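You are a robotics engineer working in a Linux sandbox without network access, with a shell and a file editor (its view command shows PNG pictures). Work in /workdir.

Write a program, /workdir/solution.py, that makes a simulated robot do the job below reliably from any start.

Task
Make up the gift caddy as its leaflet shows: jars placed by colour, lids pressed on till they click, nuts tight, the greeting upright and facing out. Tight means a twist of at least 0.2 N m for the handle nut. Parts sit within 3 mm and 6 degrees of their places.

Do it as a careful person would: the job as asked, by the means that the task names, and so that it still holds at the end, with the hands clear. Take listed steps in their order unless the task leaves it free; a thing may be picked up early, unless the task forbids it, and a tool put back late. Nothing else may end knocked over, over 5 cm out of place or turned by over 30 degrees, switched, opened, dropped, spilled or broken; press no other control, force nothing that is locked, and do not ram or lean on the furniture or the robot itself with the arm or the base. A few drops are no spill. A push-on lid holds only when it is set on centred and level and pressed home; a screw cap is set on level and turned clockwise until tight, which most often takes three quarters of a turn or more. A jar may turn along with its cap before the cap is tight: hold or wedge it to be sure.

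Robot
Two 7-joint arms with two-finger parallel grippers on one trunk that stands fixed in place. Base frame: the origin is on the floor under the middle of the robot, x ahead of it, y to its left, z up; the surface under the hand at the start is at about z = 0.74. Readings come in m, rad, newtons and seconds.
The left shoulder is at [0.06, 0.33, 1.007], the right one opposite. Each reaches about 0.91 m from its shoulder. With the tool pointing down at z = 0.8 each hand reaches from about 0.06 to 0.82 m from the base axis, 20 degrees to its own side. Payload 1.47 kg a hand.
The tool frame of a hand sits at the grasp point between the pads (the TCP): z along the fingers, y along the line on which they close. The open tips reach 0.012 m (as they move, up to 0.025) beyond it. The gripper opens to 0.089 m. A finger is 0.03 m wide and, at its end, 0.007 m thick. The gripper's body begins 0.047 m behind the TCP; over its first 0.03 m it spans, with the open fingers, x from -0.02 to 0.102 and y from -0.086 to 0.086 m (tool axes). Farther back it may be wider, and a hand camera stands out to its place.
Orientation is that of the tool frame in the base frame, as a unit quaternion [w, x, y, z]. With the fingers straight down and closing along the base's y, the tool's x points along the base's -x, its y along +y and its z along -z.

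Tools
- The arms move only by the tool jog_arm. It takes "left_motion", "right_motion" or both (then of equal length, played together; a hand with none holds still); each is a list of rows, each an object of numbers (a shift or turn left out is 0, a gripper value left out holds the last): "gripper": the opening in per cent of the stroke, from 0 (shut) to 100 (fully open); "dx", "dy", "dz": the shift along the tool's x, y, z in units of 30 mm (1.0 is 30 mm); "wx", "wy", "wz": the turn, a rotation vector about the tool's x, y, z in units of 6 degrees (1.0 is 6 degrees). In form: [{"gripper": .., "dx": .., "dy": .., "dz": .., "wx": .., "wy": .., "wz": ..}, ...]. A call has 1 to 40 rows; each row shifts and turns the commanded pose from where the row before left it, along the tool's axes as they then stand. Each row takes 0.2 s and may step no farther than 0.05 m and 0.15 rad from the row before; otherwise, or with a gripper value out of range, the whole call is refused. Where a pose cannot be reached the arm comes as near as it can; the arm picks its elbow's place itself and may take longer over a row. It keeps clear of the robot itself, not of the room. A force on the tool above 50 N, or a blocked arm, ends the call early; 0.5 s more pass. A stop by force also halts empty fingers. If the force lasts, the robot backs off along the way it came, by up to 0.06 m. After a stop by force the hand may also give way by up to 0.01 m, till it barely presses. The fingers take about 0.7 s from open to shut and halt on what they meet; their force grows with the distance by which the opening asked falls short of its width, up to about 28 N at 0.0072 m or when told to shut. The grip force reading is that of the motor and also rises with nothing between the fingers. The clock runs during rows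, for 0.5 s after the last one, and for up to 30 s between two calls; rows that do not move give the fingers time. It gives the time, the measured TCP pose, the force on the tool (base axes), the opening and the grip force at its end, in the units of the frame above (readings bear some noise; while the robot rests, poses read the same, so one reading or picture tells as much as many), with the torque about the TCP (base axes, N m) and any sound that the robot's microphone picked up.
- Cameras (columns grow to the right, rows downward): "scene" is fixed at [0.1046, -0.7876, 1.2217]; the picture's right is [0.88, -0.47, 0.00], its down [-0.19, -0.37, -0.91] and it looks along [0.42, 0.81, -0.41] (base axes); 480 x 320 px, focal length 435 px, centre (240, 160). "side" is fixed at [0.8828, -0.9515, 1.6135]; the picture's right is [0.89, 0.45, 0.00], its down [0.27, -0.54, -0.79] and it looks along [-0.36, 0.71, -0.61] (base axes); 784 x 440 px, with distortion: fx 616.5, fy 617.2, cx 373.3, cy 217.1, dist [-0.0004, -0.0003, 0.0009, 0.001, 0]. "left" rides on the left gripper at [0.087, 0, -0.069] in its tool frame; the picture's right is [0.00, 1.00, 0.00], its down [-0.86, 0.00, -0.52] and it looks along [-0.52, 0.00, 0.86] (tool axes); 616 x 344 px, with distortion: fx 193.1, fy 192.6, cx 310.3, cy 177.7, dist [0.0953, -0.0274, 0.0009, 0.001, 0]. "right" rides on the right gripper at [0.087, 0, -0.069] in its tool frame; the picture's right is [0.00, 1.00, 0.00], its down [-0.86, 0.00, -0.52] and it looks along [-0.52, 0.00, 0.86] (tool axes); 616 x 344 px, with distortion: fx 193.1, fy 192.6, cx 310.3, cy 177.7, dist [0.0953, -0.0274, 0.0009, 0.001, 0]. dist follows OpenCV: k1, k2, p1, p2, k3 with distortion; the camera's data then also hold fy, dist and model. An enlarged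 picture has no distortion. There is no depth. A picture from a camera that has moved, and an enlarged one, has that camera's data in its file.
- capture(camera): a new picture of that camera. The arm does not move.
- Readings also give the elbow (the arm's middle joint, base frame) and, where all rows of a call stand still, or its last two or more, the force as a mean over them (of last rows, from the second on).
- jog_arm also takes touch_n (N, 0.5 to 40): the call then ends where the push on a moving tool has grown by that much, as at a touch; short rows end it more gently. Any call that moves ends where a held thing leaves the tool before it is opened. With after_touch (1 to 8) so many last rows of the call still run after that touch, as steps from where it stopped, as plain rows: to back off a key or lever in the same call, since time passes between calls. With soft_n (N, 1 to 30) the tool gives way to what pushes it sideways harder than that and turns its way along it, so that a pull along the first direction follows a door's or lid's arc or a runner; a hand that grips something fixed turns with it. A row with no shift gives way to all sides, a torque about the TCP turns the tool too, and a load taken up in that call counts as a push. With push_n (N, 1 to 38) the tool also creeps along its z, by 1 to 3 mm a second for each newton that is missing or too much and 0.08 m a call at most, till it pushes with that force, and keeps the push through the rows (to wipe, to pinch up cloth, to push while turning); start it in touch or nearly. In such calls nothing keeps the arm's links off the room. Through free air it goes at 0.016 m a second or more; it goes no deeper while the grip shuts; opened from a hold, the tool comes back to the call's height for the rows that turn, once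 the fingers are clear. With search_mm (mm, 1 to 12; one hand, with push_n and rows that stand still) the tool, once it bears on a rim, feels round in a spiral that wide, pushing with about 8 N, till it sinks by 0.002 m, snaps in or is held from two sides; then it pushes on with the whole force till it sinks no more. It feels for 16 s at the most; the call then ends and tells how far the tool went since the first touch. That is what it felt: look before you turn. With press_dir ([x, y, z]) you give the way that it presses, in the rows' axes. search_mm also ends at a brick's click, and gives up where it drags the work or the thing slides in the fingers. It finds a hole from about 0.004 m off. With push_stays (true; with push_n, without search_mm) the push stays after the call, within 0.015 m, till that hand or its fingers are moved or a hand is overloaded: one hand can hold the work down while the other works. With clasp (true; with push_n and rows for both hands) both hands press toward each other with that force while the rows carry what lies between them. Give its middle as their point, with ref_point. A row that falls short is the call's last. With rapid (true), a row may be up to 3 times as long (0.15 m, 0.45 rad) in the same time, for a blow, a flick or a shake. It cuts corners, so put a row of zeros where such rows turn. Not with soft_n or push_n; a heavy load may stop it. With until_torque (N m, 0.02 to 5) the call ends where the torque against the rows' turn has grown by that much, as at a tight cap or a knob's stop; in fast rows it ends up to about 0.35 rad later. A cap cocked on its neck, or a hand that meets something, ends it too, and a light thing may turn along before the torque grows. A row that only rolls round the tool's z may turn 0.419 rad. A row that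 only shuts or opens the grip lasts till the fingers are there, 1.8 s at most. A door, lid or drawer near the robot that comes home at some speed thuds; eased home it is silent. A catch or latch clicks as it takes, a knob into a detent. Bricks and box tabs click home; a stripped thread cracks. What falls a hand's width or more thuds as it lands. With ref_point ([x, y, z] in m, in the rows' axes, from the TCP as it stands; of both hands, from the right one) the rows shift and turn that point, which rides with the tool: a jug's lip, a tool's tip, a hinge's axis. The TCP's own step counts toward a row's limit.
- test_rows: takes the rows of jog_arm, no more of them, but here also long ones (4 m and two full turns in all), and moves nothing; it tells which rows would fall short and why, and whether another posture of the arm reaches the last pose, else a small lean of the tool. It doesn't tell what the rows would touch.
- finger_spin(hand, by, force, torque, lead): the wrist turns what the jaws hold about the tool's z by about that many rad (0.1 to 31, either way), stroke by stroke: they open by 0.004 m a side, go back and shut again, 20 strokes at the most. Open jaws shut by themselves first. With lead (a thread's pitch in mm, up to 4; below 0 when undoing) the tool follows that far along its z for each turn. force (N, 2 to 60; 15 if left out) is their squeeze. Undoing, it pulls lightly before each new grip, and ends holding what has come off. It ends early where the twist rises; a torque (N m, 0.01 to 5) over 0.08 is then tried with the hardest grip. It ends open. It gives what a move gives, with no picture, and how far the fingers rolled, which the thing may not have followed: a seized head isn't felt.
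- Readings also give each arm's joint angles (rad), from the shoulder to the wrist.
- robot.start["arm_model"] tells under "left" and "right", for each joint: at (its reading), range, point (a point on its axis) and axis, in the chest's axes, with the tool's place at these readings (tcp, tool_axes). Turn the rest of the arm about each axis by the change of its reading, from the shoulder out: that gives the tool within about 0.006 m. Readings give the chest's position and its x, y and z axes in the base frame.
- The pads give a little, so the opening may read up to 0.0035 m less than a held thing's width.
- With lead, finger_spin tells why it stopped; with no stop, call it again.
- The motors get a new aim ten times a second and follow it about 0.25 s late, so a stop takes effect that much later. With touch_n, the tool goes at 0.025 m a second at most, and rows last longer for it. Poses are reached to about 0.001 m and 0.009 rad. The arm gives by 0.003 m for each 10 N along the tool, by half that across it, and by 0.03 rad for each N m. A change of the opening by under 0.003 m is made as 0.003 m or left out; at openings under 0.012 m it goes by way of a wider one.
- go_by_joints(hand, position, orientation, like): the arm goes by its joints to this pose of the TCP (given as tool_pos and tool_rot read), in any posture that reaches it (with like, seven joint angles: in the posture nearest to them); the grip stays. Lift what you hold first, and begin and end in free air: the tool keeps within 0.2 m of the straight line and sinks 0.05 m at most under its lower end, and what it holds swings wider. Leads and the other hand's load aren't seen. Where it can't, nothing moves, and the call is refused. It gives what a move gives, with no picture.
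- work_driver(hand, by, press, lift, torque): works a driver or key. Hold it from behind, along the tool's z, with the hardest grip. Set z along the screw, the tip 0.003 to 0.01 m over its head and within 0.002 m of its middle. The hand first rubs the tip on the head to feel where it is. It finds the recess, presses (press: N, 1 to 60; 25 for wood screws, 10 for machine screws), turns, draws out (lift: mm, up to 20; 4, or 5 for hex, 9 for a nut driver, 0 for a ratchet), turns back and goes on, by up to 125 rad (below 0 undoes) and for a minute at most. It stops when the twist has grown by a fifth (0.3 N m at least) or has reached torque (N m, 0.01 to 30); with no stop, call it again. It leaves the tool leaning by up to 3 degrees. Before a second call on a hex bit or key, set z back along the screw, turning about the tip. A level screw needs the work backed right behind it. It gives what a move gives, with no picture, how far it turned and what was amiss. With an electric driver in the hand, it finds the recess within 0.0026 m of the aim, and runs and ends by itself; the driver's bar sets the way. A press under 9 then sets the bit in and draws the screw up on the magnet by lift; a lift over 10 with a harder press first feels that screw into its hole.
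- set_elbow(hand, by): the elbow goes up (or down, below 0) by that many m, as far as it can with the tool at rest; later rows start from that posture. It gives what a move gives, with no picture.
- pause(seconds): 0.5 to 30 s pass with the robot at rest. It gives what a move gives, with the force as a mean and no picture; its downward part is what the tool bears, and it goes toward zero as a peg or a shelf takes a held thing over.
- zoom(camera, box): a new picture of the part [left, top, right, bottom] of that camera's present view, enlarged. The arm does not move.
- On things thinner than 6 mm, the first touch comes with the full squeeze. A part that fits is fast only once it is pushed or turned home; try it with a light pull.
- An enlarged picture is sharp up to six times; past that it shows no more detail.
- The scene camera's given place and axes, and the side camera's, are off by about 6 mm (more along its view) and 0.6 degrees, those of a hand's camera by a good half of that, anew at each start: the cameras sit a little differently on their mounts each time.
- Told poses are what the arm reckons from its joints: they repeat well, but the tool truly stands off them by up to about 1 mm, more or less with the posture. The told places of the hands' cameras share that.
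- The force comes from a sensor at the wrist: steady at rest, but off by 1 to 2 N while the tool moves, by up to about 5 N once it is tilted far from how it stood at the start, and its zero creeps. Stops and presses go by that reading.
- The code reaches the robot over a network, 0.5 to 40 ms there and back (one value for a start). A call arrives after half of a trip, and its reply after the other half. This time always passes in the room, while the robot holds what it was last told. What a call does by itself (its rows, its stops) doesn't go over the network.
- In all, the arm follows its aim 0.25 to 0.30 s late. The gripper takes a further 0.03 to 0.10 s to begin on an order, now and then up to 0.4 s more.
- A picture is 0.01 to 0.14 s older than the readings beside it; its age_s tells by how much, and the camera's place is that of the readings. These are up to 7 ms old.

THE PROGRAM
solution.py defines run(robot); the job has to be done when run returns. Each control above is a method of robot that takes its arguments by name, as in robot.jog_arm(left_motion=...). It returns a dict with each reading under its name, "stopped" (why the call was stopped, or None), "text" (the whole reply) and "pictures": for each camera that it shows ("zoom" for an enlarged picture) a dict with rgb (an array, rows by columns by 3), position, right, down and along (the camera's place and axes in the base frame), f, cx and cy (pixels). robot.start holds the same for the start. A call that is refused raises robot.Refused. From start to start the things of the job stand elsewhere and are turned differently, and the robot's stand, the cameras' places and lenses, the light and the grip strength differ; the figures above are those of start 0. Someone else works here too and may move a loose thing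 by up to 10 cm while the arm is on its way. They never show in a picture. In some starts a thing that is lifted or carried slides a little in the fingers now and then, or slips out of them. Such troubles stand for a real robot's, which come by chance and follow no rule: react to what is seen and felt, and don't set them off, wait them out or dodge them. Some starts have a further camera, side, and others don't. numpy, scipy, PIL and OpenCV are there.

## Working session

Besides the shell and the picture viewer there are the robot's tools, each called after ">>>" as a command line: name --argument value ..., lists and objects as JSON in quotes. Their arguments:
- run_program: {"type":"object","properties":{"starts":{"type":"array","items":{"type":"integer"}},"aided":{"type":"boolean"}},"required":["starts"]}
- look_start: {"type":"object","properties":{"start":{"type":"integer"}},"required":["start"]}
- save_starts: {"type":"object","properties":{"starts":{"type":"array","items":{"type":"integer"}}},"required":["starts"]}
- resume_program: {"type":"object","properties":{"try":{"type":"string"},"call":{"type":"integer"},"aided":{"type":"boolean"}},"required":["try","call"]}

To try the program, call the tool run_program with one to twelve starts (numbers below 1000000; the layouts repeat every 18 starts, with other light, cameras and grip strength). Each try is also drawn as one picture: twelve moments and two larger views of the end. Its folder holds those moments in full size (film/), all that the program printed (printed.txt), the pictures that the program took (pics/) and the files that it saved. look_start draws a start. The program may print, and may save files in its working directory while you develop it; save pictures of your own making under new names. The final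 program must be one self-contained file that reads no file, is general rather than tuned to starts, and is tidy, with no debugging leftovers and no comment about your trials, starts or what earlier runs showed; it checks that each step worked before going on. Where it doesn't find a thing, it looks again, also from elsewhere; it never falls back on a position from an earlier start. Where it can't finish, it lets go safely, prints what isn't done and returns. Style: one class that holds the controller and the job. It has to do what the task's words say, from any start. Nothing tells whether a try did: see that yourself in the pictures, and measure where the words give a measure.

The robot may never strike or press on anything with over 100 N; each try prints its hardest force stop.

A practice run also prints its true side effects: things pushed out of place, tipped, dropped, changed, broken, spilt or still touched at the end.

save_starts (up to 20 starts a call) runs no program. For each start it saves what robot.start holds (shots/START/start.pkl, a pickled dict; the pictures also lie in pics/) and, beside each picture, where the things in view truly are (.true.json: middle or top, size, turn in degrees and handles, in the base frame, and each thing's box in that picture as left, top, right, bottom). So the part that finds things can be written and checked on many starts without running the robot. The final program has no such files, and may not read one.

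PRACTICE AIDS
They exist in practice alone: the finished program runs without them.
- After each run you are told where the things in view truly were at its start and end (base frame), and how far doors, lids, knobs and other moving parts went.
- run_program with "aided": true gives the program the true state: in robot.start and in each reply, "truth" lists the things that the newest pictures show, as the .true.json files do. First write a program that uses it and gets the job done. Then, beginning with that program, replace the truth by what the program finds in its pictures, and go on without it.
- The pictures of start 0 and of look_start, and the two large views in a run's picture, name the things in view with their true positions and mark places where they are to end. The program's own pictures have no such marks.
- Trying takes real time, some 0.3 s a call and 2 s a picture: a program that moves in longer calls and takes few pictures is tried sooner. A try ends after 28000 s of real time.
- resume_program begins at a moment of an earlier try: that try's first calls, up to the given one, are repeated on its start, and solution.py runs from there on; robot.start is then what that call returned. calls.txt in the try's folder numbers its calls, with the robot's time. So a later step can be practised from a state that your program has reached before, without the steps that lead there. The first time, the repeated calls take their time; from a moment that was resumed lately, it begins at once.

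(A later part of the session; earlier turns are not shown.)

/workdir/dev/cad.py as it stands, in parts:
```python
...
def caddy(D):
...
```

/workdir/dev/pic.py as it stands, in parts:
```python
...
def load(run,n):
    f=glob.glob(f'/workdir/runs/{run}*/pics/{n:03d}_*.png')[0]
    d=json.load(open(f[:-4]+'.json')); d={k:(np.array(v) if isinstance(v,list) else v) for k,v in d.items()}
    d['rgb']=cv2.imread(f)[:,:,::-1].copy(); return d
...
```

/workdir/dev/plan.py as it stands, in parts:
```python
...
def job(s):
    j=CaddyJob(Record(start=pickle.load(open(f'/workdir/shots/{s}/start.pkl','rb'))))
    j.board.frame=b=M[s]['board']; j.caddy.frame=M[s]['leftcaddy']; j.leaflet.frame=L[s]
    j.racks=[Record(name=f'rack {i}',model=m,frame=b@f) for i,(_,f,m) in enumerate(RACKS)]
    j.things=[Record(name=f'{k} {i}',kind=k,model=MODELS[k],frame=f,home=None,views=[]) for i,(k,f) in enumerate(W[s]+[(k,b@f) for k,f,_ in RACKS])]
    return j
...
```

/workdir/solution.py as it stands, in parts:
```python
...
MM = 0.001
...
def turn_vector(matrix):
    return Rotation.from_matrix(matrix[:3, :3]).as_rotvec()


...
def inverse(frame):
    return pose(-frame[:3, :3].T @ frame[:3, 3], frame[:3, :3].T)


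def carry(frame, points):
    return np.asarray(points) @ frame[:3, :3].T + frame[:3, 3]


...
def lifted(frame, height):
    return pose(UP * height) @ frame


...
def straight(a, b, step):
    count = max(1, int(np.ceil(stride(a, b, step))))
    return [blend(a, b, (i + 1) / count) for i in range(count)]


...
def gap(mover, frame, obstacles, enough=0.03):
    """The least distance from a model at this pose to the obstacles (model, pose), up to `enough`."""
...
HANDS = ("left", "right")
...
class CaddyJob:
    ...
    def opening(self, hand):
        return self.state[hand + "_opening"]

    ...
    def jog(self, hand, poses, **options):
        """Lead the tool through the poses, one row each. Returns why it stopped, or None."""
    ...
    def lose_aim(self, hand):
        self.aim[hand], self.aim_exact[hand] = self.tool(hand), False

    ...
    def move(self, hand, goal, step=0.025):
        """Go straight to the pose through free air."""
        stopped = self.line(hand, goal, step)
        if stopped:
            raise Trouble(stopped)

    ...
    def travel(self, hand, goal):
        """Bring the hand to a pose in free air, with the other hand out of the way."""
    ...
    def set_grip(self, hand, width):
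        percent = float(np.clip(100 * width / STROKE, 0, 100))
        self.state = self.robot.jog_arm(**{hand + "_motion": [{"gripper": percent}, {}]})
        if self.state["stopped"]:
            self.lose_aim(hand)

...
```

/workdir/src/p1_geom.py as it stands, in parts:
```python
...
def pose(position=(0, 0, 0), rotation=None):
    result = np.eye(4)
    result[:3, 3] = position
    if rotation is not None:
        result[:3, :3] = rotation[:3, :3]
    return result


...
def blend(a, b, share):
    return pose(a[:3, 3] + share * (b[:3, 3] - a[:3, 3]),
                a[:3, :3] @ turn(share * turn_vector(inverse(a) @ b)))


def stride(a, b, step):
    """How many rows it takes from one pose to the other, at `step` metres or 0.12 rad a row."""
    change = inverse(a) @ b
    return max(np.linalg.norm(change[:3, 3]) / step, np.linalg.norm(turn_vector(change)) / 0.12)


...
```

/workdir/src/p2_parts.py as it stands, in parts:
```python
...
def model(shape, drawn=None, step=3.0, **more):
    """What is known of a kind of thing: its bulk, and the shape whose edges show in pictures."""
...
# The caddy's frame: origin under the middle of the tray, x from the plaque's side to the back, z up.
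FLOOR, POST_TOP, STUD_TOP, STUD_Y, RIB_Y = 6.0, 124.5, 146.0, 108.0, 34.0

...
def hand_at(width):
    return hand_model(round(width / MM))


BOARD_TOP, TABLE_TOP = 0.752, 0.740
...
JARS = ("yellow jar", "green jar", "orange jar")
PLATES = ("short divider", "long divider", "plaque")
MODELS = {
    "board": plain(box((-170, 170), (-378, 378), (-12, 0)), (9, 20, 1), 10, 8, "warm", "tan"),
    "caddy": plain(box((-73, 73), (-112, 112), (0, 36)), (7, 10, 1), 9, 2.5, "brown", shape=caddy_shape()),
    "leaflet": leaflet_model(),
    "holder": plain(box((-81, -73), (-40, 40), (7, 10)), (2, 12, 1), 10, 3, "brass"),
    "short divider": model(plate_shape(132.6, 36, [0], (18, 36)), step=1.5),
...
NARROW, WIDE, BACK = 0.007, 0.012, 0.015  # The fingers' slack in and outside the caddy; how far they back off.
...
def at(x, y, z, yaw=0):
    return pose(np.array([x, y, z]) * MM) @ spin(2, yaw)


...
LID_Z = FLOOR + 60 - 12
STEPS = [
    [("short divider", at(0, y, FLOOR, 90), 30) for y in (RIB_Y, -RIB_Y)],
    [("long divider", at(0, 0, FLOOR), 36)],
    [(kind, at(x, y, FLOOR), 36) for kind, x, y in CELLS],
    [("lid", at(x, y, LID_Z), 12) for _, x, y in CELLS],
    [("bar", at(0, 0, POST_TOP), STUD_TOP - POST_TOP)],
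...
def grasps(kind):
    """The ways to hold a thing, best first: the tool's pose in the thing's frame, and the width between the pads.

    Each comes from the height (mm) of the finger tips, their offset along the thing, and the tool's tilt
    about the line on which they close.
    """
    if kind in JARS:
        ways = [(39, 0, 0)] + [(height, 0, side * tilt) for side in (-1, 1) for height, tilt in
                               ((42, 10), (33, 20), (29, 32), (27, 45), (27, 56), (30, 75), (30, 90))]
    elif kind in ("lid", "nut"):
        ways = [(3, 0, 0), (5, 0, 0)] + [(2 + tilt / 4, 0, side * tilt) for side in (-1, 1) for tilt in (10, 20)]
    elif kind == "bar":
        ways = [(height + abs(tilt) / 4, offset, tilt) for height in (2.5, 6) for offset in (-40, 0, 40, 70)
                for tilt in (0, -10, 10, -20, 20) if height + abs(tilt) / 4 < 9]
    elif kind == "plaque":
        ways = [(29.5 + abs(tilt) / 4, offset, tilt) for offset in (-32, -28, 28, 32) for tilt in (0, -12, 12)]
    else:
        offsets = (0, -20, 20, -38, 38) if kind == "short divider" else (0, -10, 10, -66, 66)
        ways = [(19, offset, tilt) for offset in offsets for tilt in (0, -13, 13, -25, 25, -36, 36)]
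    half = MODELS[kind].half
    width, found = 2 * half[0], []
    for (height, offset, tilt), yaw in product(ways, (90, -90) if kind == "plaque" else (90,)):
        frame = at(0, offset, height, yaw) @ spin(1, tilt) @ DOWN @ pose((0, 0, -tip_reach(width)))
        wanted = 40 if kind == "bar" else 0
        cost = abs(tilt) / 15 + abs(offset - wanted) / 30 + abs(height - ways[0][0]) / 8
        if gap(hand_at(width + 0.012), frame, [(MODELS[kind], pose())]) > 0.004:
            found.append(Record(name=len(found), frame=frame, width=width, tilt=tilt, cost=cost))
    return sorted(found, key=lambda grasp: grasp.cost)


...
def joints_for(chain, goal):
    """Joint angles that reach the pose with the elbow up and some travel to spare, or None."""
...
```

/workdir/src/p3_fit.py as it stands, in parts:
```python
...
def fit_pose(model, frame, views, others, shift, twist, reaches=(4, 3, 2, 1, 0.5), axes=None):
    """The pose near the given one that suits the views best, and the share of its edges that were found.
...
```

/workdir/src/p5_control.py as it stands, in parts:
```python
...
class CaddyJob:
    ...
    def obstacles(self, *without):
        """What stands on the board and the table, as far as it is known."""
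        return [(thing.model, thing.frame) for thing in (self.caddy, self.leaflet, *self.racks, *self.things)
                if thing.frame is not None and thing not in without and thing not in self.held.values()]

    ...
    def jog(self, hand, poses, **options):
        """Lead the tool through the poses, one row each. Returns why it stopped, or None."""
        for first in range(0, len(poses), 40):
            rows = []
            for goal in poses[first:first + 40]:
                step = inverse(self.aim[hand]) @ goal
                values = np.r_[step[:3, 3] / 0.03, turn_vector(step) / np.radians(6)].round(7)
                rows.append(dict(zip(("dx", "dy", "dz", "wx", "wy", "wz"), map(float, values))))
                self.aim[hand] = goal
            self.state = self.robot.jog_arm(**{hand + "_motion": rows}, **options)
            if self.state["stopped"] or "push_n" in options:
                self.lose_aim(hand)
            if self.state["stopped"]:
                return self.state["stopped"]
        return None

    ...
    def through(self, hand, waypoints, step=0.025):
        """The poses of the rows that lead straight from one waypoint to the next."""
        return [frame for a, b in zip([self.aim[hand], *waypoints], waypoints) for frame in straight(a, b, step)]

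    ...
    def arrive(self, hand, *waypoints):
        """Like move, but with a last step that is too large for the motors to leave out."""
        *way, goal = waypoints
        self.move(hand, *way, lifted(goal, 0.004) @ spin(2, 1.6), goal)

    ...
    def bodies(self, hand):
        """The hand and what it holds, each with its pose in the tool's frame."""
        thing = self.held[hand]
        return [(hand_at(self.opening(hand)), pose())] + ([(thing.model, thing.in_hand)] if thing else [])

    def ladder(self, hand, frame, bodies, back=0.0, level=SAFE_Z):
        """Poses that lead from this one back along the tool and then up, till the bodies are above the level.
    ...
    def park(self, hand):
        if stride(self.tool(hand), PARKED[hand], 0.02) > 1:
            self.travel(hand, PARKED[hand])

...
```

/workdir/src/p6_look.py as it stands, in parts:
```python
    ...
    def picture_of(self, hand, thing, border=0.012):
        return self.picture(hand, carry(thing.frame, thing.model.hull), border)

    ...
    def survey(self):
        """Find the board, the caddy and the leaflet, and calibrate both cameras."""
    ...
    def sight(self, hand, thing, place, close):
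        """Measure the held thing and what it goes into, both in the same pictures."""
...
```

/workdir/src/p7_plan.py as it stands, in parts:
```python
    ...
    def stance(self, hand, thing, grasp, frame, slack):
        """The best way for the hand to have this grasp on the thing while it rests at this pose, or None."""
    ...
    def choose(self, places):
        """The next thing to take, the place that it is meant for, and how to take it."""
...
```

View /workdir/start0/pics/000_side.png

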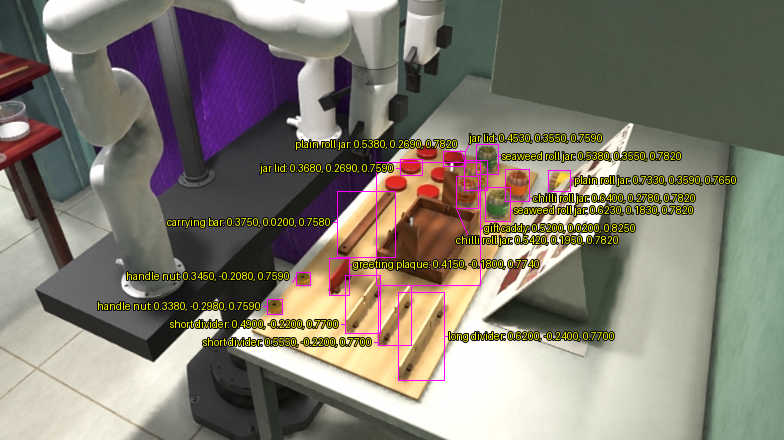

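```bash
cd /workdir/dev && cat > t.py <<'EOF'
from plan import *
j=job(0); c=j.caddy.frame
for st in STEPS[:-1]:
    for k,h,e in st:
        t=[t for t in j.things if t.kind==k and t.home is None][0]; t.home=h; t.frame=c@h
th=[t for t in j.things if t.kind=='plaque'][0]
for g in grasps('plaque'):
  for hand in HANDS:
    r=[]
    for fr,sl in ((th.frame,WIDE),(c@STEPS[6][0][1],NARROW)):
        tool=fr@g.frame; f=hand_at(max(g.width+sl,.0125)); ob=j.obstacles(th); q=joints_for(j.chains[hand],tool)
        e=j.ladder(hand,tool,[(f,pose())],BACK)
        r.append((round(gap(f,tool,ob)*1e3,1), None if q is None else round(q[6],2), e and round(min(gap(f,x,ob) for x in e)*1e3,1), bool(j.stance(hand,th,g,fr,sl))))
    if g.tilt==0: print(hand,g.tilt,(g.frame[:3,3]*1e3).round(),g.frame[:3,0].round(),r)
EOF
python3 t.py
```

```text
left 0 [ -0. -28.  54.] [-0. -1. -0.] [(np.float64(21.1), np.float64(-0.58), np.float64(21.1), True), (np.float64(-3.2), np.float64(-0.85), np.float64(-3.2), False)]
right 0 [ -0. -28.  54.] [-0. -1. -0.] [(np.float64(21.1), np.float64(1.9), np.float64(21.1), True), (np.float64(-3.2), np.float64(2.26), np.float64(-3.2), False)]
left 0 [ -0. -28.  54.] [-0.  1. -0.] [(np.float64(21.1), np.float64(2.56), np.float64(21.1), False), (np.float64(-3.2), np.float64(2.29), np.float64(-3.2), False)]
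right 0 [ -0. -28.  54.] [-0.  1. -0.] [(np.float64(21.1), np.float64(-1.24), np.float64(21.1), True), (np.float64(-3.2), np.float64(-0.88), np.float64(-3.2), False)]
left 0 [-0. 28. 54.] [-0. -1. -0.] [(np.float64(21.1), np.float64(-0.64), np.float64(21.1), True), (np.float64(-3.2), np.float64(-0.94), np.float64(-3.2), False)]
right 0 [-0. 28. 54.] [-0. -1. -0.] [(np.float64(21.1), np.float64(2.03), np.float64(21.1), True), (np.float64(-3.2), np.float64(2.34), np.float64(-3.2), False)]
left 0 [-0. 28. 54.] [-0.  1. -0.] [(np.float64(21.1), np.float64(2.51), np.float64(21.1), True), (np.float64(-3.2), np.float64(2.2), np.float64(-3.2), False)]
right 0 [-0. 28. 54.] [-0.  1. -0.] [(np.float64(21.1), np.float64(-1.11), np.float64(21.1), True), (np.float64(-3.2), np.float64(-0.8), np.float64(-3.2), False)]
left 0 [ -0. -32.  54.] [-0. -1. -0.] [(np.float64(21.1), np.float64(-0.58), np.float64(21.1), True), (np.float64(-3.2), np.float64(-0.85), np.float64(-3.2), False)]
right 0 [ -0. -32.  54.] [-0. -1. -0.] [(np.float64(21.1), np.float64(1.89), np.float64(21.1), True), (np.float64(-3.2), np.float64(2.25), np.float64(-3.2), False)]
left 0 [ -0. -32.  54.] [-0.  1. -0.] [(np.float64(21.1), np.float64(2.56), np.float64(21.1), False), (np.float64(-3.2), np.float64(2.29), np.float64(-3.2), False)]
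right 0 [ -0. -32.  54.] [-0.  1. -0.] [(np.float64(21.1), np.float64(-1.25), np.float64(21.1), True), (np.float64(-3.2), np.float64(-0.89), np.float64(-3.2), False)]
left 0 [-0. 32. 54.] [-0. -1. -0.] [(np.float64(21.1), np.float64(-0.64), np.float64(21.1), True), (np.float64(-3.2), np.float64(-0.95), np.float64(-3.2), False)]
right 0 [-0. 32. 54.] [-0. -1. -0.] [(np.float64(21.1), np.float64(2.04), np.float64(21.1), True), (np.float64(-3.2), np.float64(2.35), np.float64(-3.2), False)]
left 0 [-0. 32. 54.] [-0.  1. -0.] [(np.float64(21.1), np.float64(2.5), np.float64(21.1), True), (np.float64(-3.2), np.float64(2.19), np.float64(-3.2), False)]
right 0 [-0. 32. 54.] [-0.  1. -0.] [(np.float64(21.1), np.float64(-1.1), np.float64(21.1), True), (np.float64(-3.2), np.float64(-0.8), np.float64(-3.2), False)]
```

```bash
cd /workdir/dev && cat > t.py <<'EOF'
from plan import *
j=job(0); c=j.caddy.frame
for st in STEPS[:-1]:
    for k,h,e in st:
        t=[t for t in j.things if t.kind==k and t.home is None][0]; t.home=h; t.frame=c@h
th=[t for t in j.things if t.kind=='plaque'][0]
for g in grasps('plaque')[:8:2]:
    tool=c@STEPS[6][0][1]@g.frame; f=hand_at(.0125)
    print(g.tilt,(g.frame[:3,3]*1e3).round(),[(t.name,round(float(gap(f,tool,[(t.model,t.frame)]))*1e3,1)) for t in (j.caddy,*j.things) if t is not th and gap(f,tool,[(t.model,t.frame)])<.008])
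    print([round(float(gap(model([s]),tool,j.obstacles(th)))*1e3,1) for s in f.shape])
EOF
python3 t.py
```

```text
0 [ -0. -28.  54.] [('caddy', 2.5), ('lid 2', 2.0), ('green jar 7', 3.0), ('bar 12', 5.0), ('short divider 16', -3.2)]
[10.5, 12.8, 30.0, 30.0, 30.0, 30.0, -3.2, 2.0, 9.8, 15.8, 5.0, 2.5, 11.8, 23.9, 30.0, 30.0]
0 [-0. 28. 54.] [('caddy', 2.5), ('lid 2', 2.0), ('green jar 7', 3.0), ('bar 12', 5.0), ('short divider 15', -3.2)]
[10.5, 12.8, 30.0, 30.0, 30.0, 30.0, -3.2, 2.0, 9.8, 15.8, 5.0, 2.5, 11.8, 23.9, 30.0, 30.0]
0 [ -0. -32.  54.] [('caddy', 2.5), ('lid 2', 4.6), ('lid 4', 7.5), ('green jar 7', 5.6), ('bar 12', 5.0), ('short divider 16', -3.2)]
[10.5, 12.8, 30.0, 30.0, 30.0, 30.0, -3.2, 3.8, 9.8, 15.8, 5.0, 2.5, 11.8, 25.0, 30.0, 30.0]
0 [-0. 32. 54.] [('caddy', 2.5), ('lid 0', 7.5), ('lid 2', 4.6), ('green jar 7', 5.6), ('bar 12', 5.0), ('short divider 15', -3.2)]
[10.5, 12.8, 30.0, 30.0, 30.0, 30.0, -3.2, 3.8, 9.8, 15.8, 5.0, 2.5, 11.8, 25.0, 30.0, 30.0]
```

```bash
cd /workdir && python3 - <<'EOF'
import re
p='src/p2_parts.py'; s=open(p).read()
s=s.replace("ways = [(29.5 + abs(tilt) / 4, offset, tilt) for offset in (-32, -28, 28, 32) for tilt in (0, -12, 12)]",
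"ways = [(35 + abs(tilt) / 6, offset, tilt) for offset in (-31, 31) for tilt in (0, -12, 12)]")
open(p,'w').write(s)
p='src/p6_look.py'; s=open(p).read()
s=re.sub(r'(\n\s*print\("(CAL|SEE|SIGHT)".*)', r'\1  # DEV', s)
open(p,'w').write(s)
EOF
cat > dev/build.sh <<'EOF'
#!/bin/bash
# build.sh [devfile...] : solution.py = src/p*.py (+ dev tails); without tails the "# DEV" lines are stripped
cd /workdir
if [ $# = 0 ]; then cat src/p*.py | grep -v '# DEV' > solution.py; else cat src/p*.py > solution.py; fi
for f in "$@"; do cat dev/$f >> solution.py; done; python3 -m py_compile solution.py && rm -rf __pycache__
EOF
cat > src/p8_steps.py <<'EOF'

    # ------------------------------------------------------------ the steps

    def reach_down(self, hand, rungs, level):
        """Come down the ladder, ready to stop at a touch, till the hand and its load are about to pass the level."""
        lowest = [min(carry(rung @ place, body.hull)[:, 2].min() for body, place in self.bodies(hand)) for rung in rungs]
        way = [rung for rung, height in zip(rungs, lowest) if height >= level and rung[2, 3] < self.aim[hand][2, 3] + MM][::-1]
        if way and self.jog(hand, self.through(hand, way, 0.02) + way[-1:] * 3, touch_n=8):
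            raise RuntimeError("something is in the way")

    def rise(self, hand, back=0.0):
        """Leave the work gently, and go up into free air."""
        rungs = self.ladder(hand, self.aim[hand], self.bodies(hand), back) or [self.aim[hand], lifted(self.aim[hand], 0.05)]
        if len(rungs) > 1:
            self.move(hand, *rungs[1:3], step=0.007, settle=0)
            self.move(hand, *rungs[-1:] if len(rungs) < 4 else rungs[3:])

    def confirm(self, hand, thing):
        """Measure a resting thing once more. Returns whether it is where it was believed to be."""
        view = self.picture_of(hand, thing, 0.015)
        plate = thing.kind in PLATES
        frame, found = fit_pose(thing.model, thing.frame, [view], self.obstacles(thing),
                                (0.5 if plate else 4, 4, 0.01), (0.01, 0.01, 1 if plate else 4), (4, 3, 2, 1, 0.5, 0.3),
                                thing.frame if plate else None)
        print("CONFIRM", thing.name, round(found, 2), show(frame, thing.frame))  # DEV
        if found > 0.4:
            thing.frame = frame
        return found > 0.4

    def fetch(self, thing, pick):
        """Take the thing up as planned."""
        hand, grasp = pick.hand, pick.grasp
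        self.set_grip(hand, grasp.width + WIDE)

        def rungs():
            return self.ladder(hand, thing.frame @ pick.turned @ grasp.frame, self.bodies(hand), BACK)

        self.travel(hand, rungs()[-1])
        for level in (BOARD_TOP + 0.07, 0):
            if not self.confirm(hand, thing):
                raise RuntimeError(f"the {thing.kind} is not where it was")
            self.reach_down(hand, rungs(), level)
        self.set_grip(hand, 0)
        print("GRIP", hand, thing.name, round(self.opening(hand) * 1000, 1), self.state[hand + "_gripper_force"], show(self.tool(hand), self.aim[hand]))  # DEV
        if not max(grasp.width - 0.005, 0.0008) < self.opening(hand) < grasp.width + 0.003:
            raise RuntimeError(f"the fingers missed the {thing.kind}")
        self.held[hand], thing.in_hand = thing, inverse(pick.turned @ grasp.frame)
        self.rise(hand)

    def lower(self, hand, goal, entry):
        """Slide the load down to the goal, slowly where it enters and where it lands. Returns how far above it stopped."""
        marks = [(entry - 0.003, 0.0012), (0.003, 0.004), (-0.004, 0.0012)] if entry > 0.008 else [(-0.004, 0.0012)]
        poses = [self.aim[hand]]
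        for height, step in marks:
            poses += straight(poses[-1], lifted(goal, height), step)
        stopped = self.jog(hand, poses[1:], touch_n=4)
        print("LOWER", stopped, show(self.tool(hand), goal), self.state[hand + "_wrist_force"], self.state.get("sound"))  # DEV
        return self.tool(hand)[2, 3] - goal[2, 3]

    def deliver(self, hand, thing, put):
        """Set the held thing into its place or onto a rest, and let go."""
        place = put.place

        def target():
            return self.goal(place) @ put.turned @ inverse(thing.in_hand)

        self.travel(hand, self.ladder(hand, target(), self.bodies(hand))[-1])
        self.sight(hand, thing, place, False)
        hover = place.entry + 0.005
        rungs = self.ladder(hand, lifted(target(), hover), self.bodies(hand))
        self.reach_down(hand, rungs, 0)
        for shift in ((0, 0), (0, 0), (1, 0), (-1, 0), (0, 1), (0, -1)):
            self.sight(hand, thing, place, True)
            goal = pose(self.goal(place)[:3, :2] @ shift * MM) @ target()
            self.arrive(hand, lifted(goal, hover))
            print("ARRIVE", show(self.tool(hand), self.aim[hand]))  # DEV
            height = self.lower(hand, goal, place.entry)
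            if height < (0.012 if thing.kind == "lid" else 0.002):
                break
            self.move(hand, lifted(goal, hover), step=0.004)
        else:
            raise RuntimeError(f"the {thing.kind} does not go in")
        if thing.kind == "lid" and place.anchor is not self.board:
            self.press(hand)
        if thing.kind == "nut" and place.anchor is not self.board:
            self.tighten(hand)
        thing.frame = self.tool(hand) @ thing.in_hand
        self.held[hand] = None
        self.set_grip(hand, max(put.grasp.width + NARROW, 0.0125))
        self.rise(hand, BACK)

    def press(self, hand):
        start = self.tool(hand)
        self.jog(hand, [self.aim[hand]] * 8, push_n=36)
        print("PRESS", show(self.tool(hand), start), self.state["text"])  # DEV

    def tighten(self, hand):
        for _ in range(4):
            start = self.tool(hand)
            self.state = self.robot.finger_spin(hand=hand, by=31, force=20, torque=0.3, lead=1.0)
            self.lose_aim(hand)
            print("SPIN", show(self.tool(hand), start), self.state["text"])  # DEV
            if self.state["stopped"]:
                break

    def work(self):
        self.survey()
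        for step in STEPS:
            places = [Record(kind=kind, anchor=self.caddy, home=home, entry=entry * MM) for kind, home, entry in step]
            if places[0].kind == "lid":
                places = [Record(kind="lid", anchor=jar, home=at(0, 0, LID_Z - FLOOR), entry=0.012)
                          for jar in self.things if jar.kind in JARS]
            while places:
                thing, place, pick = self.choose(places)
                print("PLAN", self.state["clock"], thing.name, pick.hand, pick.grasp.tilt, pick.put.place is place)  # DEV
                self.fetch(thing, pick)
                self.deliver(pick.hand, thing, pick.put)
                self.confirm(pick.hand, thing)
                if pick.put.place is place:
                    thing.home = inverse(self.caddy.frame) @ thing.frame
                    print("DONE", thing.name, show(thing.frame, self.goal(place)))  # DEV
                    places = [other for other in places if other is not place]
        for hand in HANDS:
            self.park(hand)
EOF
cat > src/p9_run.py <<'EOF'


def run(robot):
    CaddyJob(robot).work()
EOF
cat > dev/tail.py <<'EOF'


# ---- dev
import pickle, traceback, time
np.set_printoptions(suppress=True, linewidth=200)
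def show(a, b):
    return str(np.r_[(a[:3, 3] - b[:3, 3]) * 1e3, np.degrees(turn_vector(a @ inverse(b)))].round(1).tolist()).replace(',', '')
VIEWS = []
_picture = CaddyJob.picture
def picture(self, hand, *a, **k):
    v = _picture(self, hand, *a, **k)
    VIEWS.append(dict(hand=hand, f=v.f, cx=v.centre[0] + .5, cy=v.centre[1] + .5, tool=v.tool, opening=self.opening(hand), mount=self.mount[hand], gains=v.gains,
        world={t.name: t.frame for t in (self.board, self.caddy, self.leaflet, *self.things)},
        held=self.held[hand] and (self.held[hand].name, self.held[hand].in_hand)))
    print(f"[{len(VIEWS)}]", end=" ")
    return v
CaddyJob.picture = picture
def run(robot):
    j = CaddyJob(robot); t0 = time.time()
    try:
        j.work()
    except Exception:
        traceback.print_exc(); print(traceback.format_exc()[-900:])
    pickle.dump(VIEWS, open('views.pkl', 'wb'))
    print('END', j.state['clock'], round(time.time() - t0))
EOF
dev/build.sh tail.py; cd dev; python3 plan.py 0; grep -n "Record(name" ../src/p7_plan.py; python3 - <<'EOF'
from types import SimpleNamespace as R
import numpy as np
a=R(name='a',f=np.eye(3)); b=R(name='b',f=np.eye(3)); print(a in (b,None), a==a)
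EOF
```

```text
0: | sho r l | lon r13 | yel l l l l l l90(8)>restL l-32(4)>rest l-10 | lid r l l r l l | bar r | nut r l | pla l 12 s
False True
```

>>> run_program --starts '[4]'

```text
start 4: the program ran to its end; ended at 264 s after 124 calls; force stops 0; side effects: caddy cross1 is still touched; picture: runs/012_start4/film.png
truly, at the start (base frame, m): gift caddy middle [0.52, 0.02, 0.825], turned -90.0 degrees; long divider middle [0.62, -0.24, 0.77], turned -90.0 degrees; short divider middle [0.555, -0.22, 0.77], turned -90.0 degrees; short divider middle [0.49, -0.22, 0.77], turned -90.0 degrees; plain roll jar middle [0.538, 0.269, 0.782], turned -90.0 degrees; plain roll jar middle [0.623, 0.355, 0.782], turned -90.0 degrees; seaweed roll jar middle [0.623, 0.183, 0.782], turned -90.0 degrees; seaweed roll jar middle [0.553, 0.345, 0.782], turned -173.0 degrees; chilli roll jar middle [0.538, 0.183, 0.782], turned -90.0 degrees; chilli roll jar middle [0.623, 0.269, 0.782], turned -90.0 degrees; carrying bar middle [0.313, -0.034, 0.752], turned -90.0 degrees; greeting plaque middle [0.415, -0.18, 0.774], turned -90.0 degrees; handle nut middle [0.368, -0.255, 0.759], turned 111.0 degrees; handle nut middle [0.345, -0.32, 0.759], turned 125.0 degrees; jar lid middle [0.368, 0.269, 0.759], turned -90.0 degrees; jar lid middle [0.453, 0.355, 0.759], turned -90.0 degrees
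truly, at the end (base frame, m): gift caddy middle [0.515, 0.02, 0.825], turned -90.0 degrees; long divider middle [0.62, -0.24, 0.77], turned -90.0 degrees; short divider middle [0.52, 0.055, 0.778], turned 0.0 degrees; short divider middle [0.52, -0.014, 0.81], turned 0.0 degrees; plain roll jar middle [0.538, 0.269, 0.782], turned -90.0 degrees; plain roll jar middle [0.623, 0.355, 0.782], turned -90.0 degrees; seaweed roll jar middle [0.623, 0.183, 0.782], turned -90.0 degrees; seaweed roll jar middle [0.553, 0.345, 0.782], turned -173.0 degrees; chilli roll jar middle [0.538, 0.183, 0.782], turned -90.0 degrees; chilli roll jar middle [0.623, 0.269, 0.782], turned -90.0 degrees; carrying bar middle [0.313, -0.034, 0.752], turned -90.0 degrees; greeting plaque middle [0.415, -0.18, 0.774], turned -90.0 degrees; handle nut middle [0.368, -0.255, 0.759], turned 111.0 degrees; handle nut middle [0.345, -0.32, 0.759], turned 125.0 degrees; jar lid middle [0.368, 0.269, 0.759], turned -90.0 degrees; jar lid middle [0.453, 0.355, 0.759], turned -90.0 degrees
 [35] SIGHT True 0.97 [0.3 -0.0 -0.1 -0.0 0.3 0.1] 0.9 [-0.6 0.1 0.0 -0.0 0.0 -0.2]
ARRIVE [-0.1 0.0 -0.2 -0.1 -0.2 -0.0]
LOWER stopped in row 16 (left hand): the force on the tool changed by as much as was asked; the commanded pose now lies on the row's line, as far along as the tool got [-1.2 -0.4 2.4 -0.1 -0.2 -0.0] [-0.1, -0.1, -0.3] None
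[36] [37] SIGHT True 0.99 [0.0 0.0 -0.0 -0.0 -0.0 0.0] 0.91 [-1.5 -0.2 0.1 -0.0 0.0 -0.2]
ARRIVE [0.7 -0.5 -0.1 0.3 0.3 0.2]
LOWER stopped in row 19 (left hand): the force on the tool changed by as much as was asked; the commanded pose now lies on the row's line, as far along as the tool got [0.4 -0.2 2.0 0.2 -0.1 0.2] [-0.1, -0.1, -0.1] None
[38] [39] SIGHT True 0.99 [-0.0 0.0 -0.1 -0.0 0.5 0.0] 0.91 [-0.9 0.8 -0.1 -0.0 0.0 0.1]
ARRIVE [-0.1 -0.3 0.7 0.1 0.3 0.0]
LOWER stopped in row 19 (left hand): the force on the tool changed by as much as was asked; the commanded pose now lies on the row's line, as far along as the tool got [-0.2 -0.1 3.3 0.1 0.3 -0.1] [-1.2, -0.2, 0.4] None
[40] [41] SIGHT True 0.96 [0.2 0.0 0.0 0.0 0.3 -0.0] 0.88 [-1.2 -1.0 0.1 0.0 -0.0 -0.1]
ARRIVE [-0.4 0.0 -0.3 -0.0 0.0 0.2]
LOWER stopped in row 9 (left hand): the force on the tool changed by as much as was asked; the commanded pose now lies on the row's line, as far along as the tool got [-0.8 -0.7 28.2 -0.0 -0.1 0.1] [-0.2, 0.4, -0.7] None
[42] [43] SIGHT True 0.95 [-0.2 -0.0 0.3 0.0 -0.6 0.0] 0.9 [-0.3 -0.2 -0.1 -0.0 0.0 -0.0]
ARRIVE [0.4 0.6 0.3 -0.0 0.4 0.1]
LOWER stopped in row 16 (left hand): the force on the tool changed by as much as was asked; the commanded pose now lies on the row's line, as far along as the tool got [-0.1 0.4 5.0 -0.0 0.2 0.1] [-0.2, 0.2, 0.3] None
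Traceback (most recent call last):
  File "solution.py", line 1454, in run
    j.work()
    ~~~~~~^^
  File "solution.py", line 1422, in work
    self.deliver(pick.hand, thing, pick.put)
    ~~~~~~~~~~~~^^^^^^^^^^^^^^^^^^^^^^^^^^^^
  File "solution.py", line 1387, in deliver
    raise RuntimeError(f"the {thing.kind} does not go in")
RuntimeError: the short divider does not go in
Traceback (most recent call last):
  File "solution.py", line 1454, in run
    j.work()
    ~~~~~~^^
  File "solution.py", line 1422, in work
    self.deliver(pick.hand, thing, pick.put)
    ~~~~~~~~~~~~^^^^^^^^^^^^^^^^^^^^^^^^^^^^
  File "solution.py", line 1387, in deliver
    raise RuntimeError(f"the {thing.kind} does not go in")
RuntimeError: the short divider does not go in

END 263.9 326
```

```bash
cd /workdir; cut -c1-220 runs/012_start4/printed.txt | sed 's/stopped in row \([0-9]*\).*tool got/touch \1/' | head -50
```

```text
[1] [2] [3] [4] [5] [6] [7] CAL left 0.8657770800627943 0.24877824761460676 0.0
[8] [9] [10] [11] [12] CAL right 0.8186234817813766 0.20521451971585716 0.0
[13] [14] [15] [16] PLAN 98.3 short divider 1 right 0 True
[17] CONFIRM short divider 1 0.93 [0.4 -1.7 0.0 -0.0 0.0 0.0]
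[18] CONFIRM short divider 1 0.97 [-0.2 0.5 0.0 0.0 -0.0 0.0]
GRIP right short divider 1 4.0 25.7 [-0.6 0.2 0.8 0.2 -0.0 -0.1]
[19] SIGHT False 0.99 [-0.7 0.2 0.3 0.1 -0.9 0.1] 0.85 [-0.7 0.2 0.1 -0.0 -0.0 -0.0]
[20] [21] SIGHT True 0.99 [0.0 0.0 0.2 0.1 -0.2 0.3] 0.86 [-0.4 0.3 0.1 -0.0 -0.1 -0.0]
ARRIVE [-0.2 0.5 0.3 -0.1 -0.0 0.2]
LOWER touch 19 [-0.0 0.7 2.4 -0.1 0.1 0.2] [-0.3, -0.1, 1.1] None
[22] [23] SIGHT True 0.99 [0.0 -0.1 0.1 -0.0 -0.5 0.1] 0.84 [0.1 0.2 -0.0 -0.0 -0.0 0.1]
ARRIVE [-0.1 -1.0 -0.6 0.1 -0.1 -0.4]
LOWER touch 19 [-0.2 -0.2 2.2 0.1 -0.1 -0.4] [-0.6, 0.1, 1.0] None
[24] [25] SIGHT True 0.99 [0.1 -0.0 -0.0 -0.0 -0.3 0.1] 0.85 [-0.3 -0.6 0.0 -0.0 -0.0 0.1]
ARRIVE [-0.1 -1.3 -0.6 0.1 0.1 0.1]
LOWER touch 18 [-0.3 -0.8 2.4 0.1 0.0 0.1] [-0.8, -0.3, 1.2] None
[26] [27] SIGHT True 0.97 [0.4 0.0 0.0 -0.0 0.1 0.0] 0.87 [0.1 0.8 0.2 -0.0 -0.0 0.2]
ARRIVE [-0.7 0.5 -0.8 0.1 0.3 0.2]
LOWER touch 19 [-0.6 0.6 1.9 0.1 -0.2 -0.0] [-1.0, -0.5, 0.8] None
[28] CONFIRM short divider 1 0.98 [1.3 0.2 0.0 -0.0 -0.0 0.4]
DONE short divider 1 [0.9 -0.1 1.9 0.1 -0.2 0.4]
PLAN 173.7 short divider 0 left 0 True
[29] CONFIRM short divider 0 0.75 [0.7 -0.2 -0.0 -0.0 -0.0 0.4]
[30] CONFIRM short divider 0 0.99 [-0.3 -0.1 0.0 0.0 0.0 -0.0]
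GRIP left short divider 0 4.0 26.1 [-0.3 -0.3 0.0 0.2 0.1 -0.2]
[31] SIGHT False 0.88 [-0.2 -0.1 0.2 -0.0 -0.2 -0.1] 0.85 [1.7 -0.6 -0.4 0.0 0.0 0.2]
[32] [33] SIGHT True 0.98 [0.9 -0.0 -0.2 -0.1 0.4 0.1] 0.89 [-0.1 0.1 -0.2 0.0 0.1 0.1]
ARRIVE [-0.6 0.1 0.2 -0.1 0.1 -0.1]
LOWER touch 19 [-0.2 -0.0 2.4 -0.1 -0.0 -0.1] [-0.3, 0.1, -0.1] Non
[34] [35] SIGHT True 0.97 [0.3 -0.0 -0.1 -0.0 0.3 0.1] 0.9 [-0.6 0.1 0.0 -0.0 0.0 -0.2]
ARRIVE [-0.1 0.0 -0.2 -0.1 -0.2 -0.0]
LOWER touch 16 [-1.2 -0.4 2.4 -0.1 -0.2 -0.0] [-0.1, -0.1, -0.3] No
[36] [37] SIGHT True 0.99 [0.0 0.0 -0.0 -0.0 -0.0 0.0] 0.91 [-1.5 -0.2 0.1 -0.0 0.0 -0.2]
ARRIVE [0.7 -0.5 -0.1 0.3 0.3 0.2]
LOWER touch 19 [0.4 -0.2 2.0 0.2 -0.1 0.2] [-0.1, -0.1, -0.1] None
[38] [39] SIGHT True 0.99 [-0.0 0.0 -0.1 -0.0 0.5 0.0] 0.91 [-0.9 0.8 -0.1 -0.0 0.0 0.1]
ARRIVE [-0.1 -0.3 0.7 0.1 0.3 0.0]
LOWER touch 19 [-0.2 -0.1 3.3 0.1 0.3 -0.1] [-1.2, -0.2, 0.4] None
[40] [41] SIGHT True 0.96 [0.2 0.0 0.0 0.0 0.3 -0.0] 0.88 [-1.2 -1.0 0.1 0.0 -0.0 -0.1]
ARRIVE [-0.4 0.0 -0.3 -0.0 0.0 0.2]
LOWER touch 9 [-0.8 -0.7 28.2 -0.0 -0.1 0.1] [-0.2, 0.4, -0.7] None
[42] [43] SIGHT True 0.95 [-0.2 -0.0 0.3 0.0 -0.6 0.0] 0.9 [-0.3 -0.2 -0.1 -0.0 0.0 -0.0]
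ARRIVE [0.4 0.6 0.3 -0.0 0.4 0.1]
LOWER touch 16 [-0.1 0.4 5.0 -0.0 0.2 0.1] [-0.2, 0.2, 0.3] None
Traceback (most recent call last):
  File "solution.py", line 1454, in run
    j.work()
    ~~~~~~^^
  File "solution.py", line 1422, in work
    self.deliver(pick.hand, thing, pick.put)
```

View /workdir/runs/012_start4/film.png

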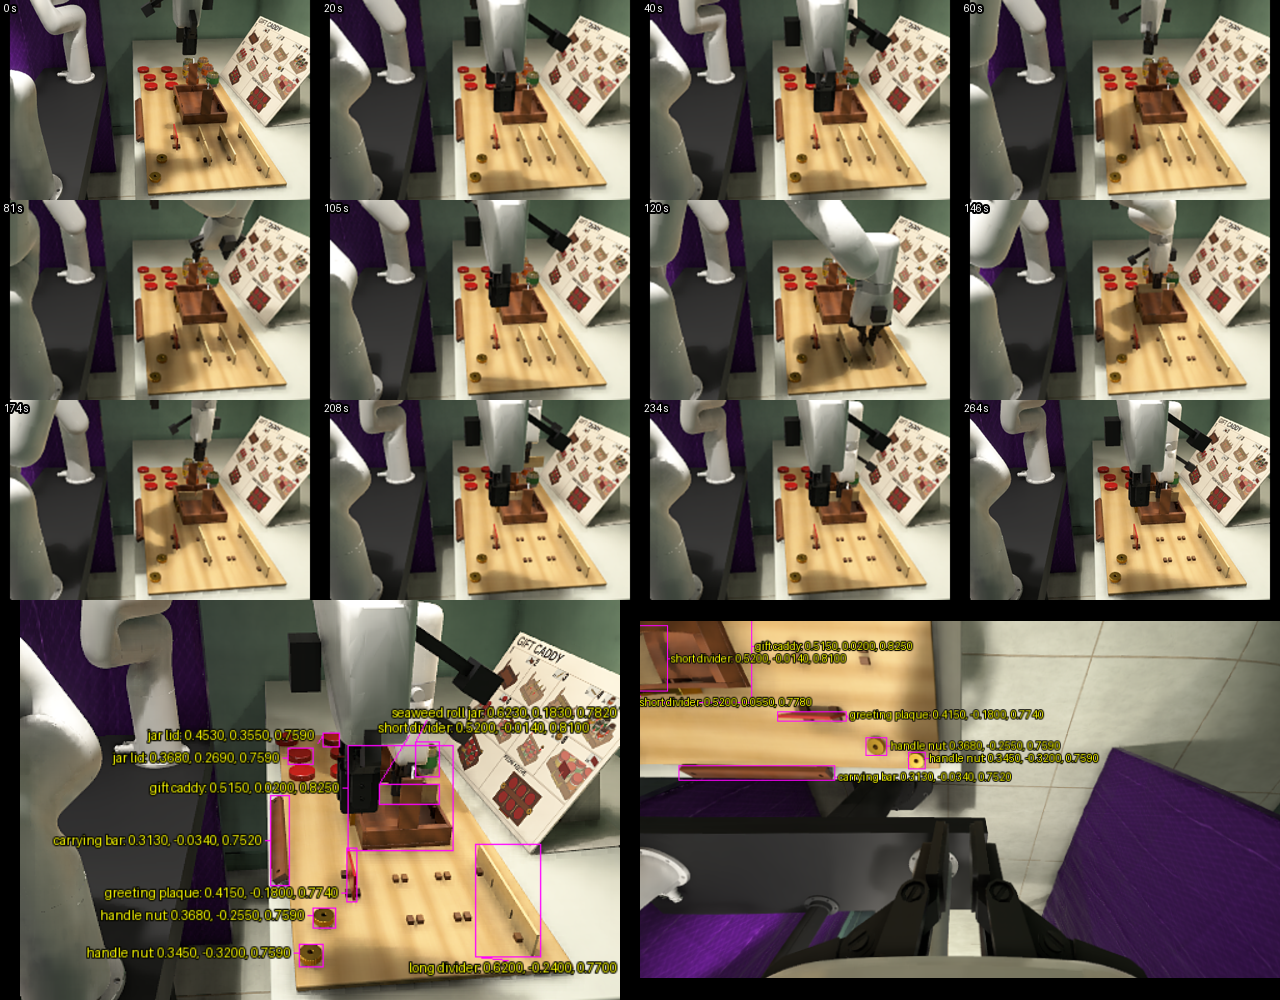

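```bash
cd /workdir && python3 - <<'EOF'
p='src/p2_parts.py'; s=open(p).read()
s=s.replace("RIB_Y = 6.0,","RIB_Y = 8.0,").replace('FLOOR, 90), 30)','FLOOR, 90), 28)').replace("ways = [(35 + abs(tilt) / 6","ways = [(36.5 + abs(tilt) / 6")
open(p,'w').write(s)
p='src/p5_control.py'; s=open(p).read()
s=s.replace('''            rows = []
            for goal in poses[first:first + 40]:''','''            rows, way = [], [self.aim[hand], *poses[first:first + 40]]
            for goal in way[1:]:''')
s=s.replace('''                self.lose_aim(hand)
            if self.state["stopped"]:
                return self.state["stopped"]''','''                self.lose_aim(hand)
            if "row's line" in (self.state["stopped"] or ""):
                line = [blend(a, b, share) for a, b in zip(way, way[1:]) for share in np.linspace(0, 1, 21)]
                self.aim[hand] = min(line, key=lambda frame: stride(frame, self.aim[hand], 0.005))
            if self.state["stopped"]:
                return self.state["stopped"]''')
open(p,'w').write(s)
p='src/p8_steps.py'; s=open(p).read()
s=s.replace('print("LOWER", stopped,','print("LOWER", (stopped or "")[:18],').replace('self.state.get("sound"))','sounds(self.state))')
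s=s.replace('''        self.survey()
        for step in STEPS:''','''        self.survey()
        for step in STEPS:
            if all(thing.home is not None for thing in self.things if thing.kind in [kind for kind, _, _ in step]):  # DEV
                continue  # DEV
            checkpoint(self)  # DEV''')
open(p,'w').write(s)
EOF
cat > dev/tail.py <<'EOF'


# ---- dev
import pickle, traceback, time, os
np.set_printoptions(suppress=True, linewidth=200)
def show(a, b):
    return str(np.r_[(a[:3, 3] - b[:3, 3]) * 1e3, np.degrees(turn_vector(a @ inverse(b)))].round(1).tolist()).replace(',', '')
def sounds(st):
    return [l for l in st['text'].split('\n') if 'sound' in l.lower() or 'click' in l.lower()]
VIEWS = []; TIMES = Counter(); CALLS = Counter()
_picture = CaddyJob.picture
def picture(self, hand, *a, **k):
    v = _picture(self, hand, *a, **k)
    VIEWS.append(dict(hand=hand, f=v.f, cx=v.centre[0] + .5, cy=v.centre[1] + .5, tool=v.tool, opening=self.opening(hand), mount=self.mount[hand], gains=v.gains, call=sum(CALLS.values()),
        world={t.name: t.frame for t in (self.board, self.caddy, self.leaflet, *self.things)},
        held=self.held[hand] and (self.held[hand].name, self.held[hand].in_hand)))
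    print(f"[{len(VIEWS)}]", end=" ")
    return v
CaddyJob.picture = picture
class Timed:
    def __init__(s, r): s.r = r; s.start = r.start; s.Refused = r.Refused
    def __getattr__(s, n):
        def f(**k):
            t = time.time()
            try:
                out = getattr(s.r, n)(**k)
                for l in sounds(out): print('SOUND', sum(CALLS.values()) + 1, l[:200])
                return out
            finally: TIMES[n] += time.time() - t; CALLS[n] += 1
        return f
def checkpoint(j):
    n = sum(CALLS.values()); print('CHECKPOINT', n)
    for t in j.things: t.views = []
    pickle.dump({**{k: v for k, v in vars(j).items() if k not in ('robot', 'state', 'stances')}, 'start': j.robot.start, 'calls': n}, open(f'ck_{n}.pkl', 'wb'))
def run(robot):
    robot = Timed(robot); t0 = time.time(); now = robot.start
    if now['clock'] > 5:
        ck = pickle.load(open('/workdir/dev/ck.pkl', 'rb')); robot.start = ck.pop('start'); CALLS['before'] = ck.pop('calls')
        j = CaddyJob(robot); vars(j).update(ck); j.state = now; j.survey = lambda: None
        for t in j.things: t.model = MODELS[t.kind]
        j.caddy.model = MODELS['caddy']
    else:
        j = CaddyJob(robot)
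    try:
        j.work()
    except Exception:
        print(traceback.format_exc()[-700:])
    pickle.dump(VIEWS, open('views.pkl', 'wb'))
    print('END', j.state['clock'], round(time.time() - t0), {k: (CALLS[k], round(v)) for k, v in TIMES.items()})
    print('.' * 40 + '\n' + ' ' * 2500)
EOF
dev/build.sh tail.py; cd dev; python3 plan.py 4; head -20 ../runs/012_start4/calls.txt | cut -c1-200; ls ../runs/012_start4/pics | head -8
```

```text
4: | sho r l | lon r13 | yel l l l l l l-10 | lid r l l r l l | bar r | nut r r | pla r-12(4) 6 s
1 6.6 s jog_arm
2 7.5 s go_by_joints
3 14.2 s jog_arm
4 15.2 s go_by_joints
5 15.2 s zoom
6 18.6 s jog_arm
7 20.1 s go_by_joints
8 22.2 s jog_arm
9 22.3 s zoom
10 29.7 s jog_arm
11 29.7 s zoom
12 34.5 s jog_arm
13 34.5 s zoom
14 39.9 s jog_arm
15 39.9 s zoom
16 43.7 s jog_arm
17 43.7 s zoom
18 48.4 s jog_arm
19 48.5 s zoom
20 53.3 s jog_arm
000_left.json
000_left.png
000_right.json
000_right.png
000_scene.json
000_scene.png
000_side.json
000_side.png
```

>>> run_program --starts '[4]'

```text
start 4: the program ran to its end; ended at 314 s after 143 calls; force stops 0; side effects: none; picture: runs/013_start4/film.png
truly, at the start (base frame, m): gift caddy middle [0.52, 0.02, 0.825], turned -90.0 degrees; long divider middle [0.62, -0.24, 0.77], turned -90.0 degrees; short divider middle [0.555, -0.22, 0.77], turned -90.0 degrees; short divider middle [0.49, -0.22, 0.77], turned -90.0 degrees; plain roll jar middle [0.538, 0.269, 0.782], turned -90.0 degrees; plain roll jar middle [0.623, 0.355, 0.782], turned -90.0 degrees; seaweed roll jar middle [0.623, 0.183, 0.782], turned -90.0 degrees; seaweed roll jar middle [0.553, 0.345, 0.782], turned -173.0 degrees; chilli roll jar middle [0.538, 0.183, 0.782], turned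 -90.0 degrees; chilli roll jar middle [0.623, 0.269, 0.782], turned -90.0 degrees; carrying bar middle [0.313, -0.034, 0.752], turned -90.0 degrees; greeting plaque middle [0.415, -0.18, 0.774], turned -90.0 degrees; handle nut middle [0.368, -0.255, 0.759], turned 111.0 degrees; handle nut middle [0.345, -0.32, 0.759], turned 125.0 degrees; jar lid middle [0.368, 0.269, 0.759], turned -90.0 degrees; jar lid middle [0.453, 0.355, 0.759], turned -90.0 degrees
truly, at the end (base frame, m): gift caddy middle [0.521, 0.02, 0.825], turned -90.0 degrees; long divider middle [0.525, 0.02, 0.778], turned 90.0 degrees; short divider middle [0.525, 0.054, 0.778], turned 0.0 degrees; short divider middle [0.525, -0.014, 0.778], turned 0.0 degrees; plain roll jar middle [0.538, 0.269, 0.782], turned -90.0 degrees; plain roll jar middle [0.623, 0.355, 0.782], turned -90.0 degrees; seaweed roll jar middle [0.673, 0.109, 0.776], turned 171.0 degrees; seaweed roll jar middle [0.553, 0.345, 0.782], turned -173.0 degrees; chilli roll jar middle [0.492, -0.048, 0.79], turned -37.0 degrees; chilli roll jar middle [0.623, 0.269, 0.782], turned -90.0 degrees; carrying bar middle [0.313, -0.034, 0.752], turned -90.0 degrees; greeting plaque middle [0.415, -0.18, 0.774], turned -90.0 degrees; handle nut middle [0.368, -0.255, 0.759], turned 111.0 degrees; handle nut middle [0.345, -0.32, 0.759], turned 125.0 degrees; jar lid middle [0.368, 0.269, 0.759], turned -90.0 degrees; jar lid middle [0.453, 0.355, 0.759], turned -90.0 degrees
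```

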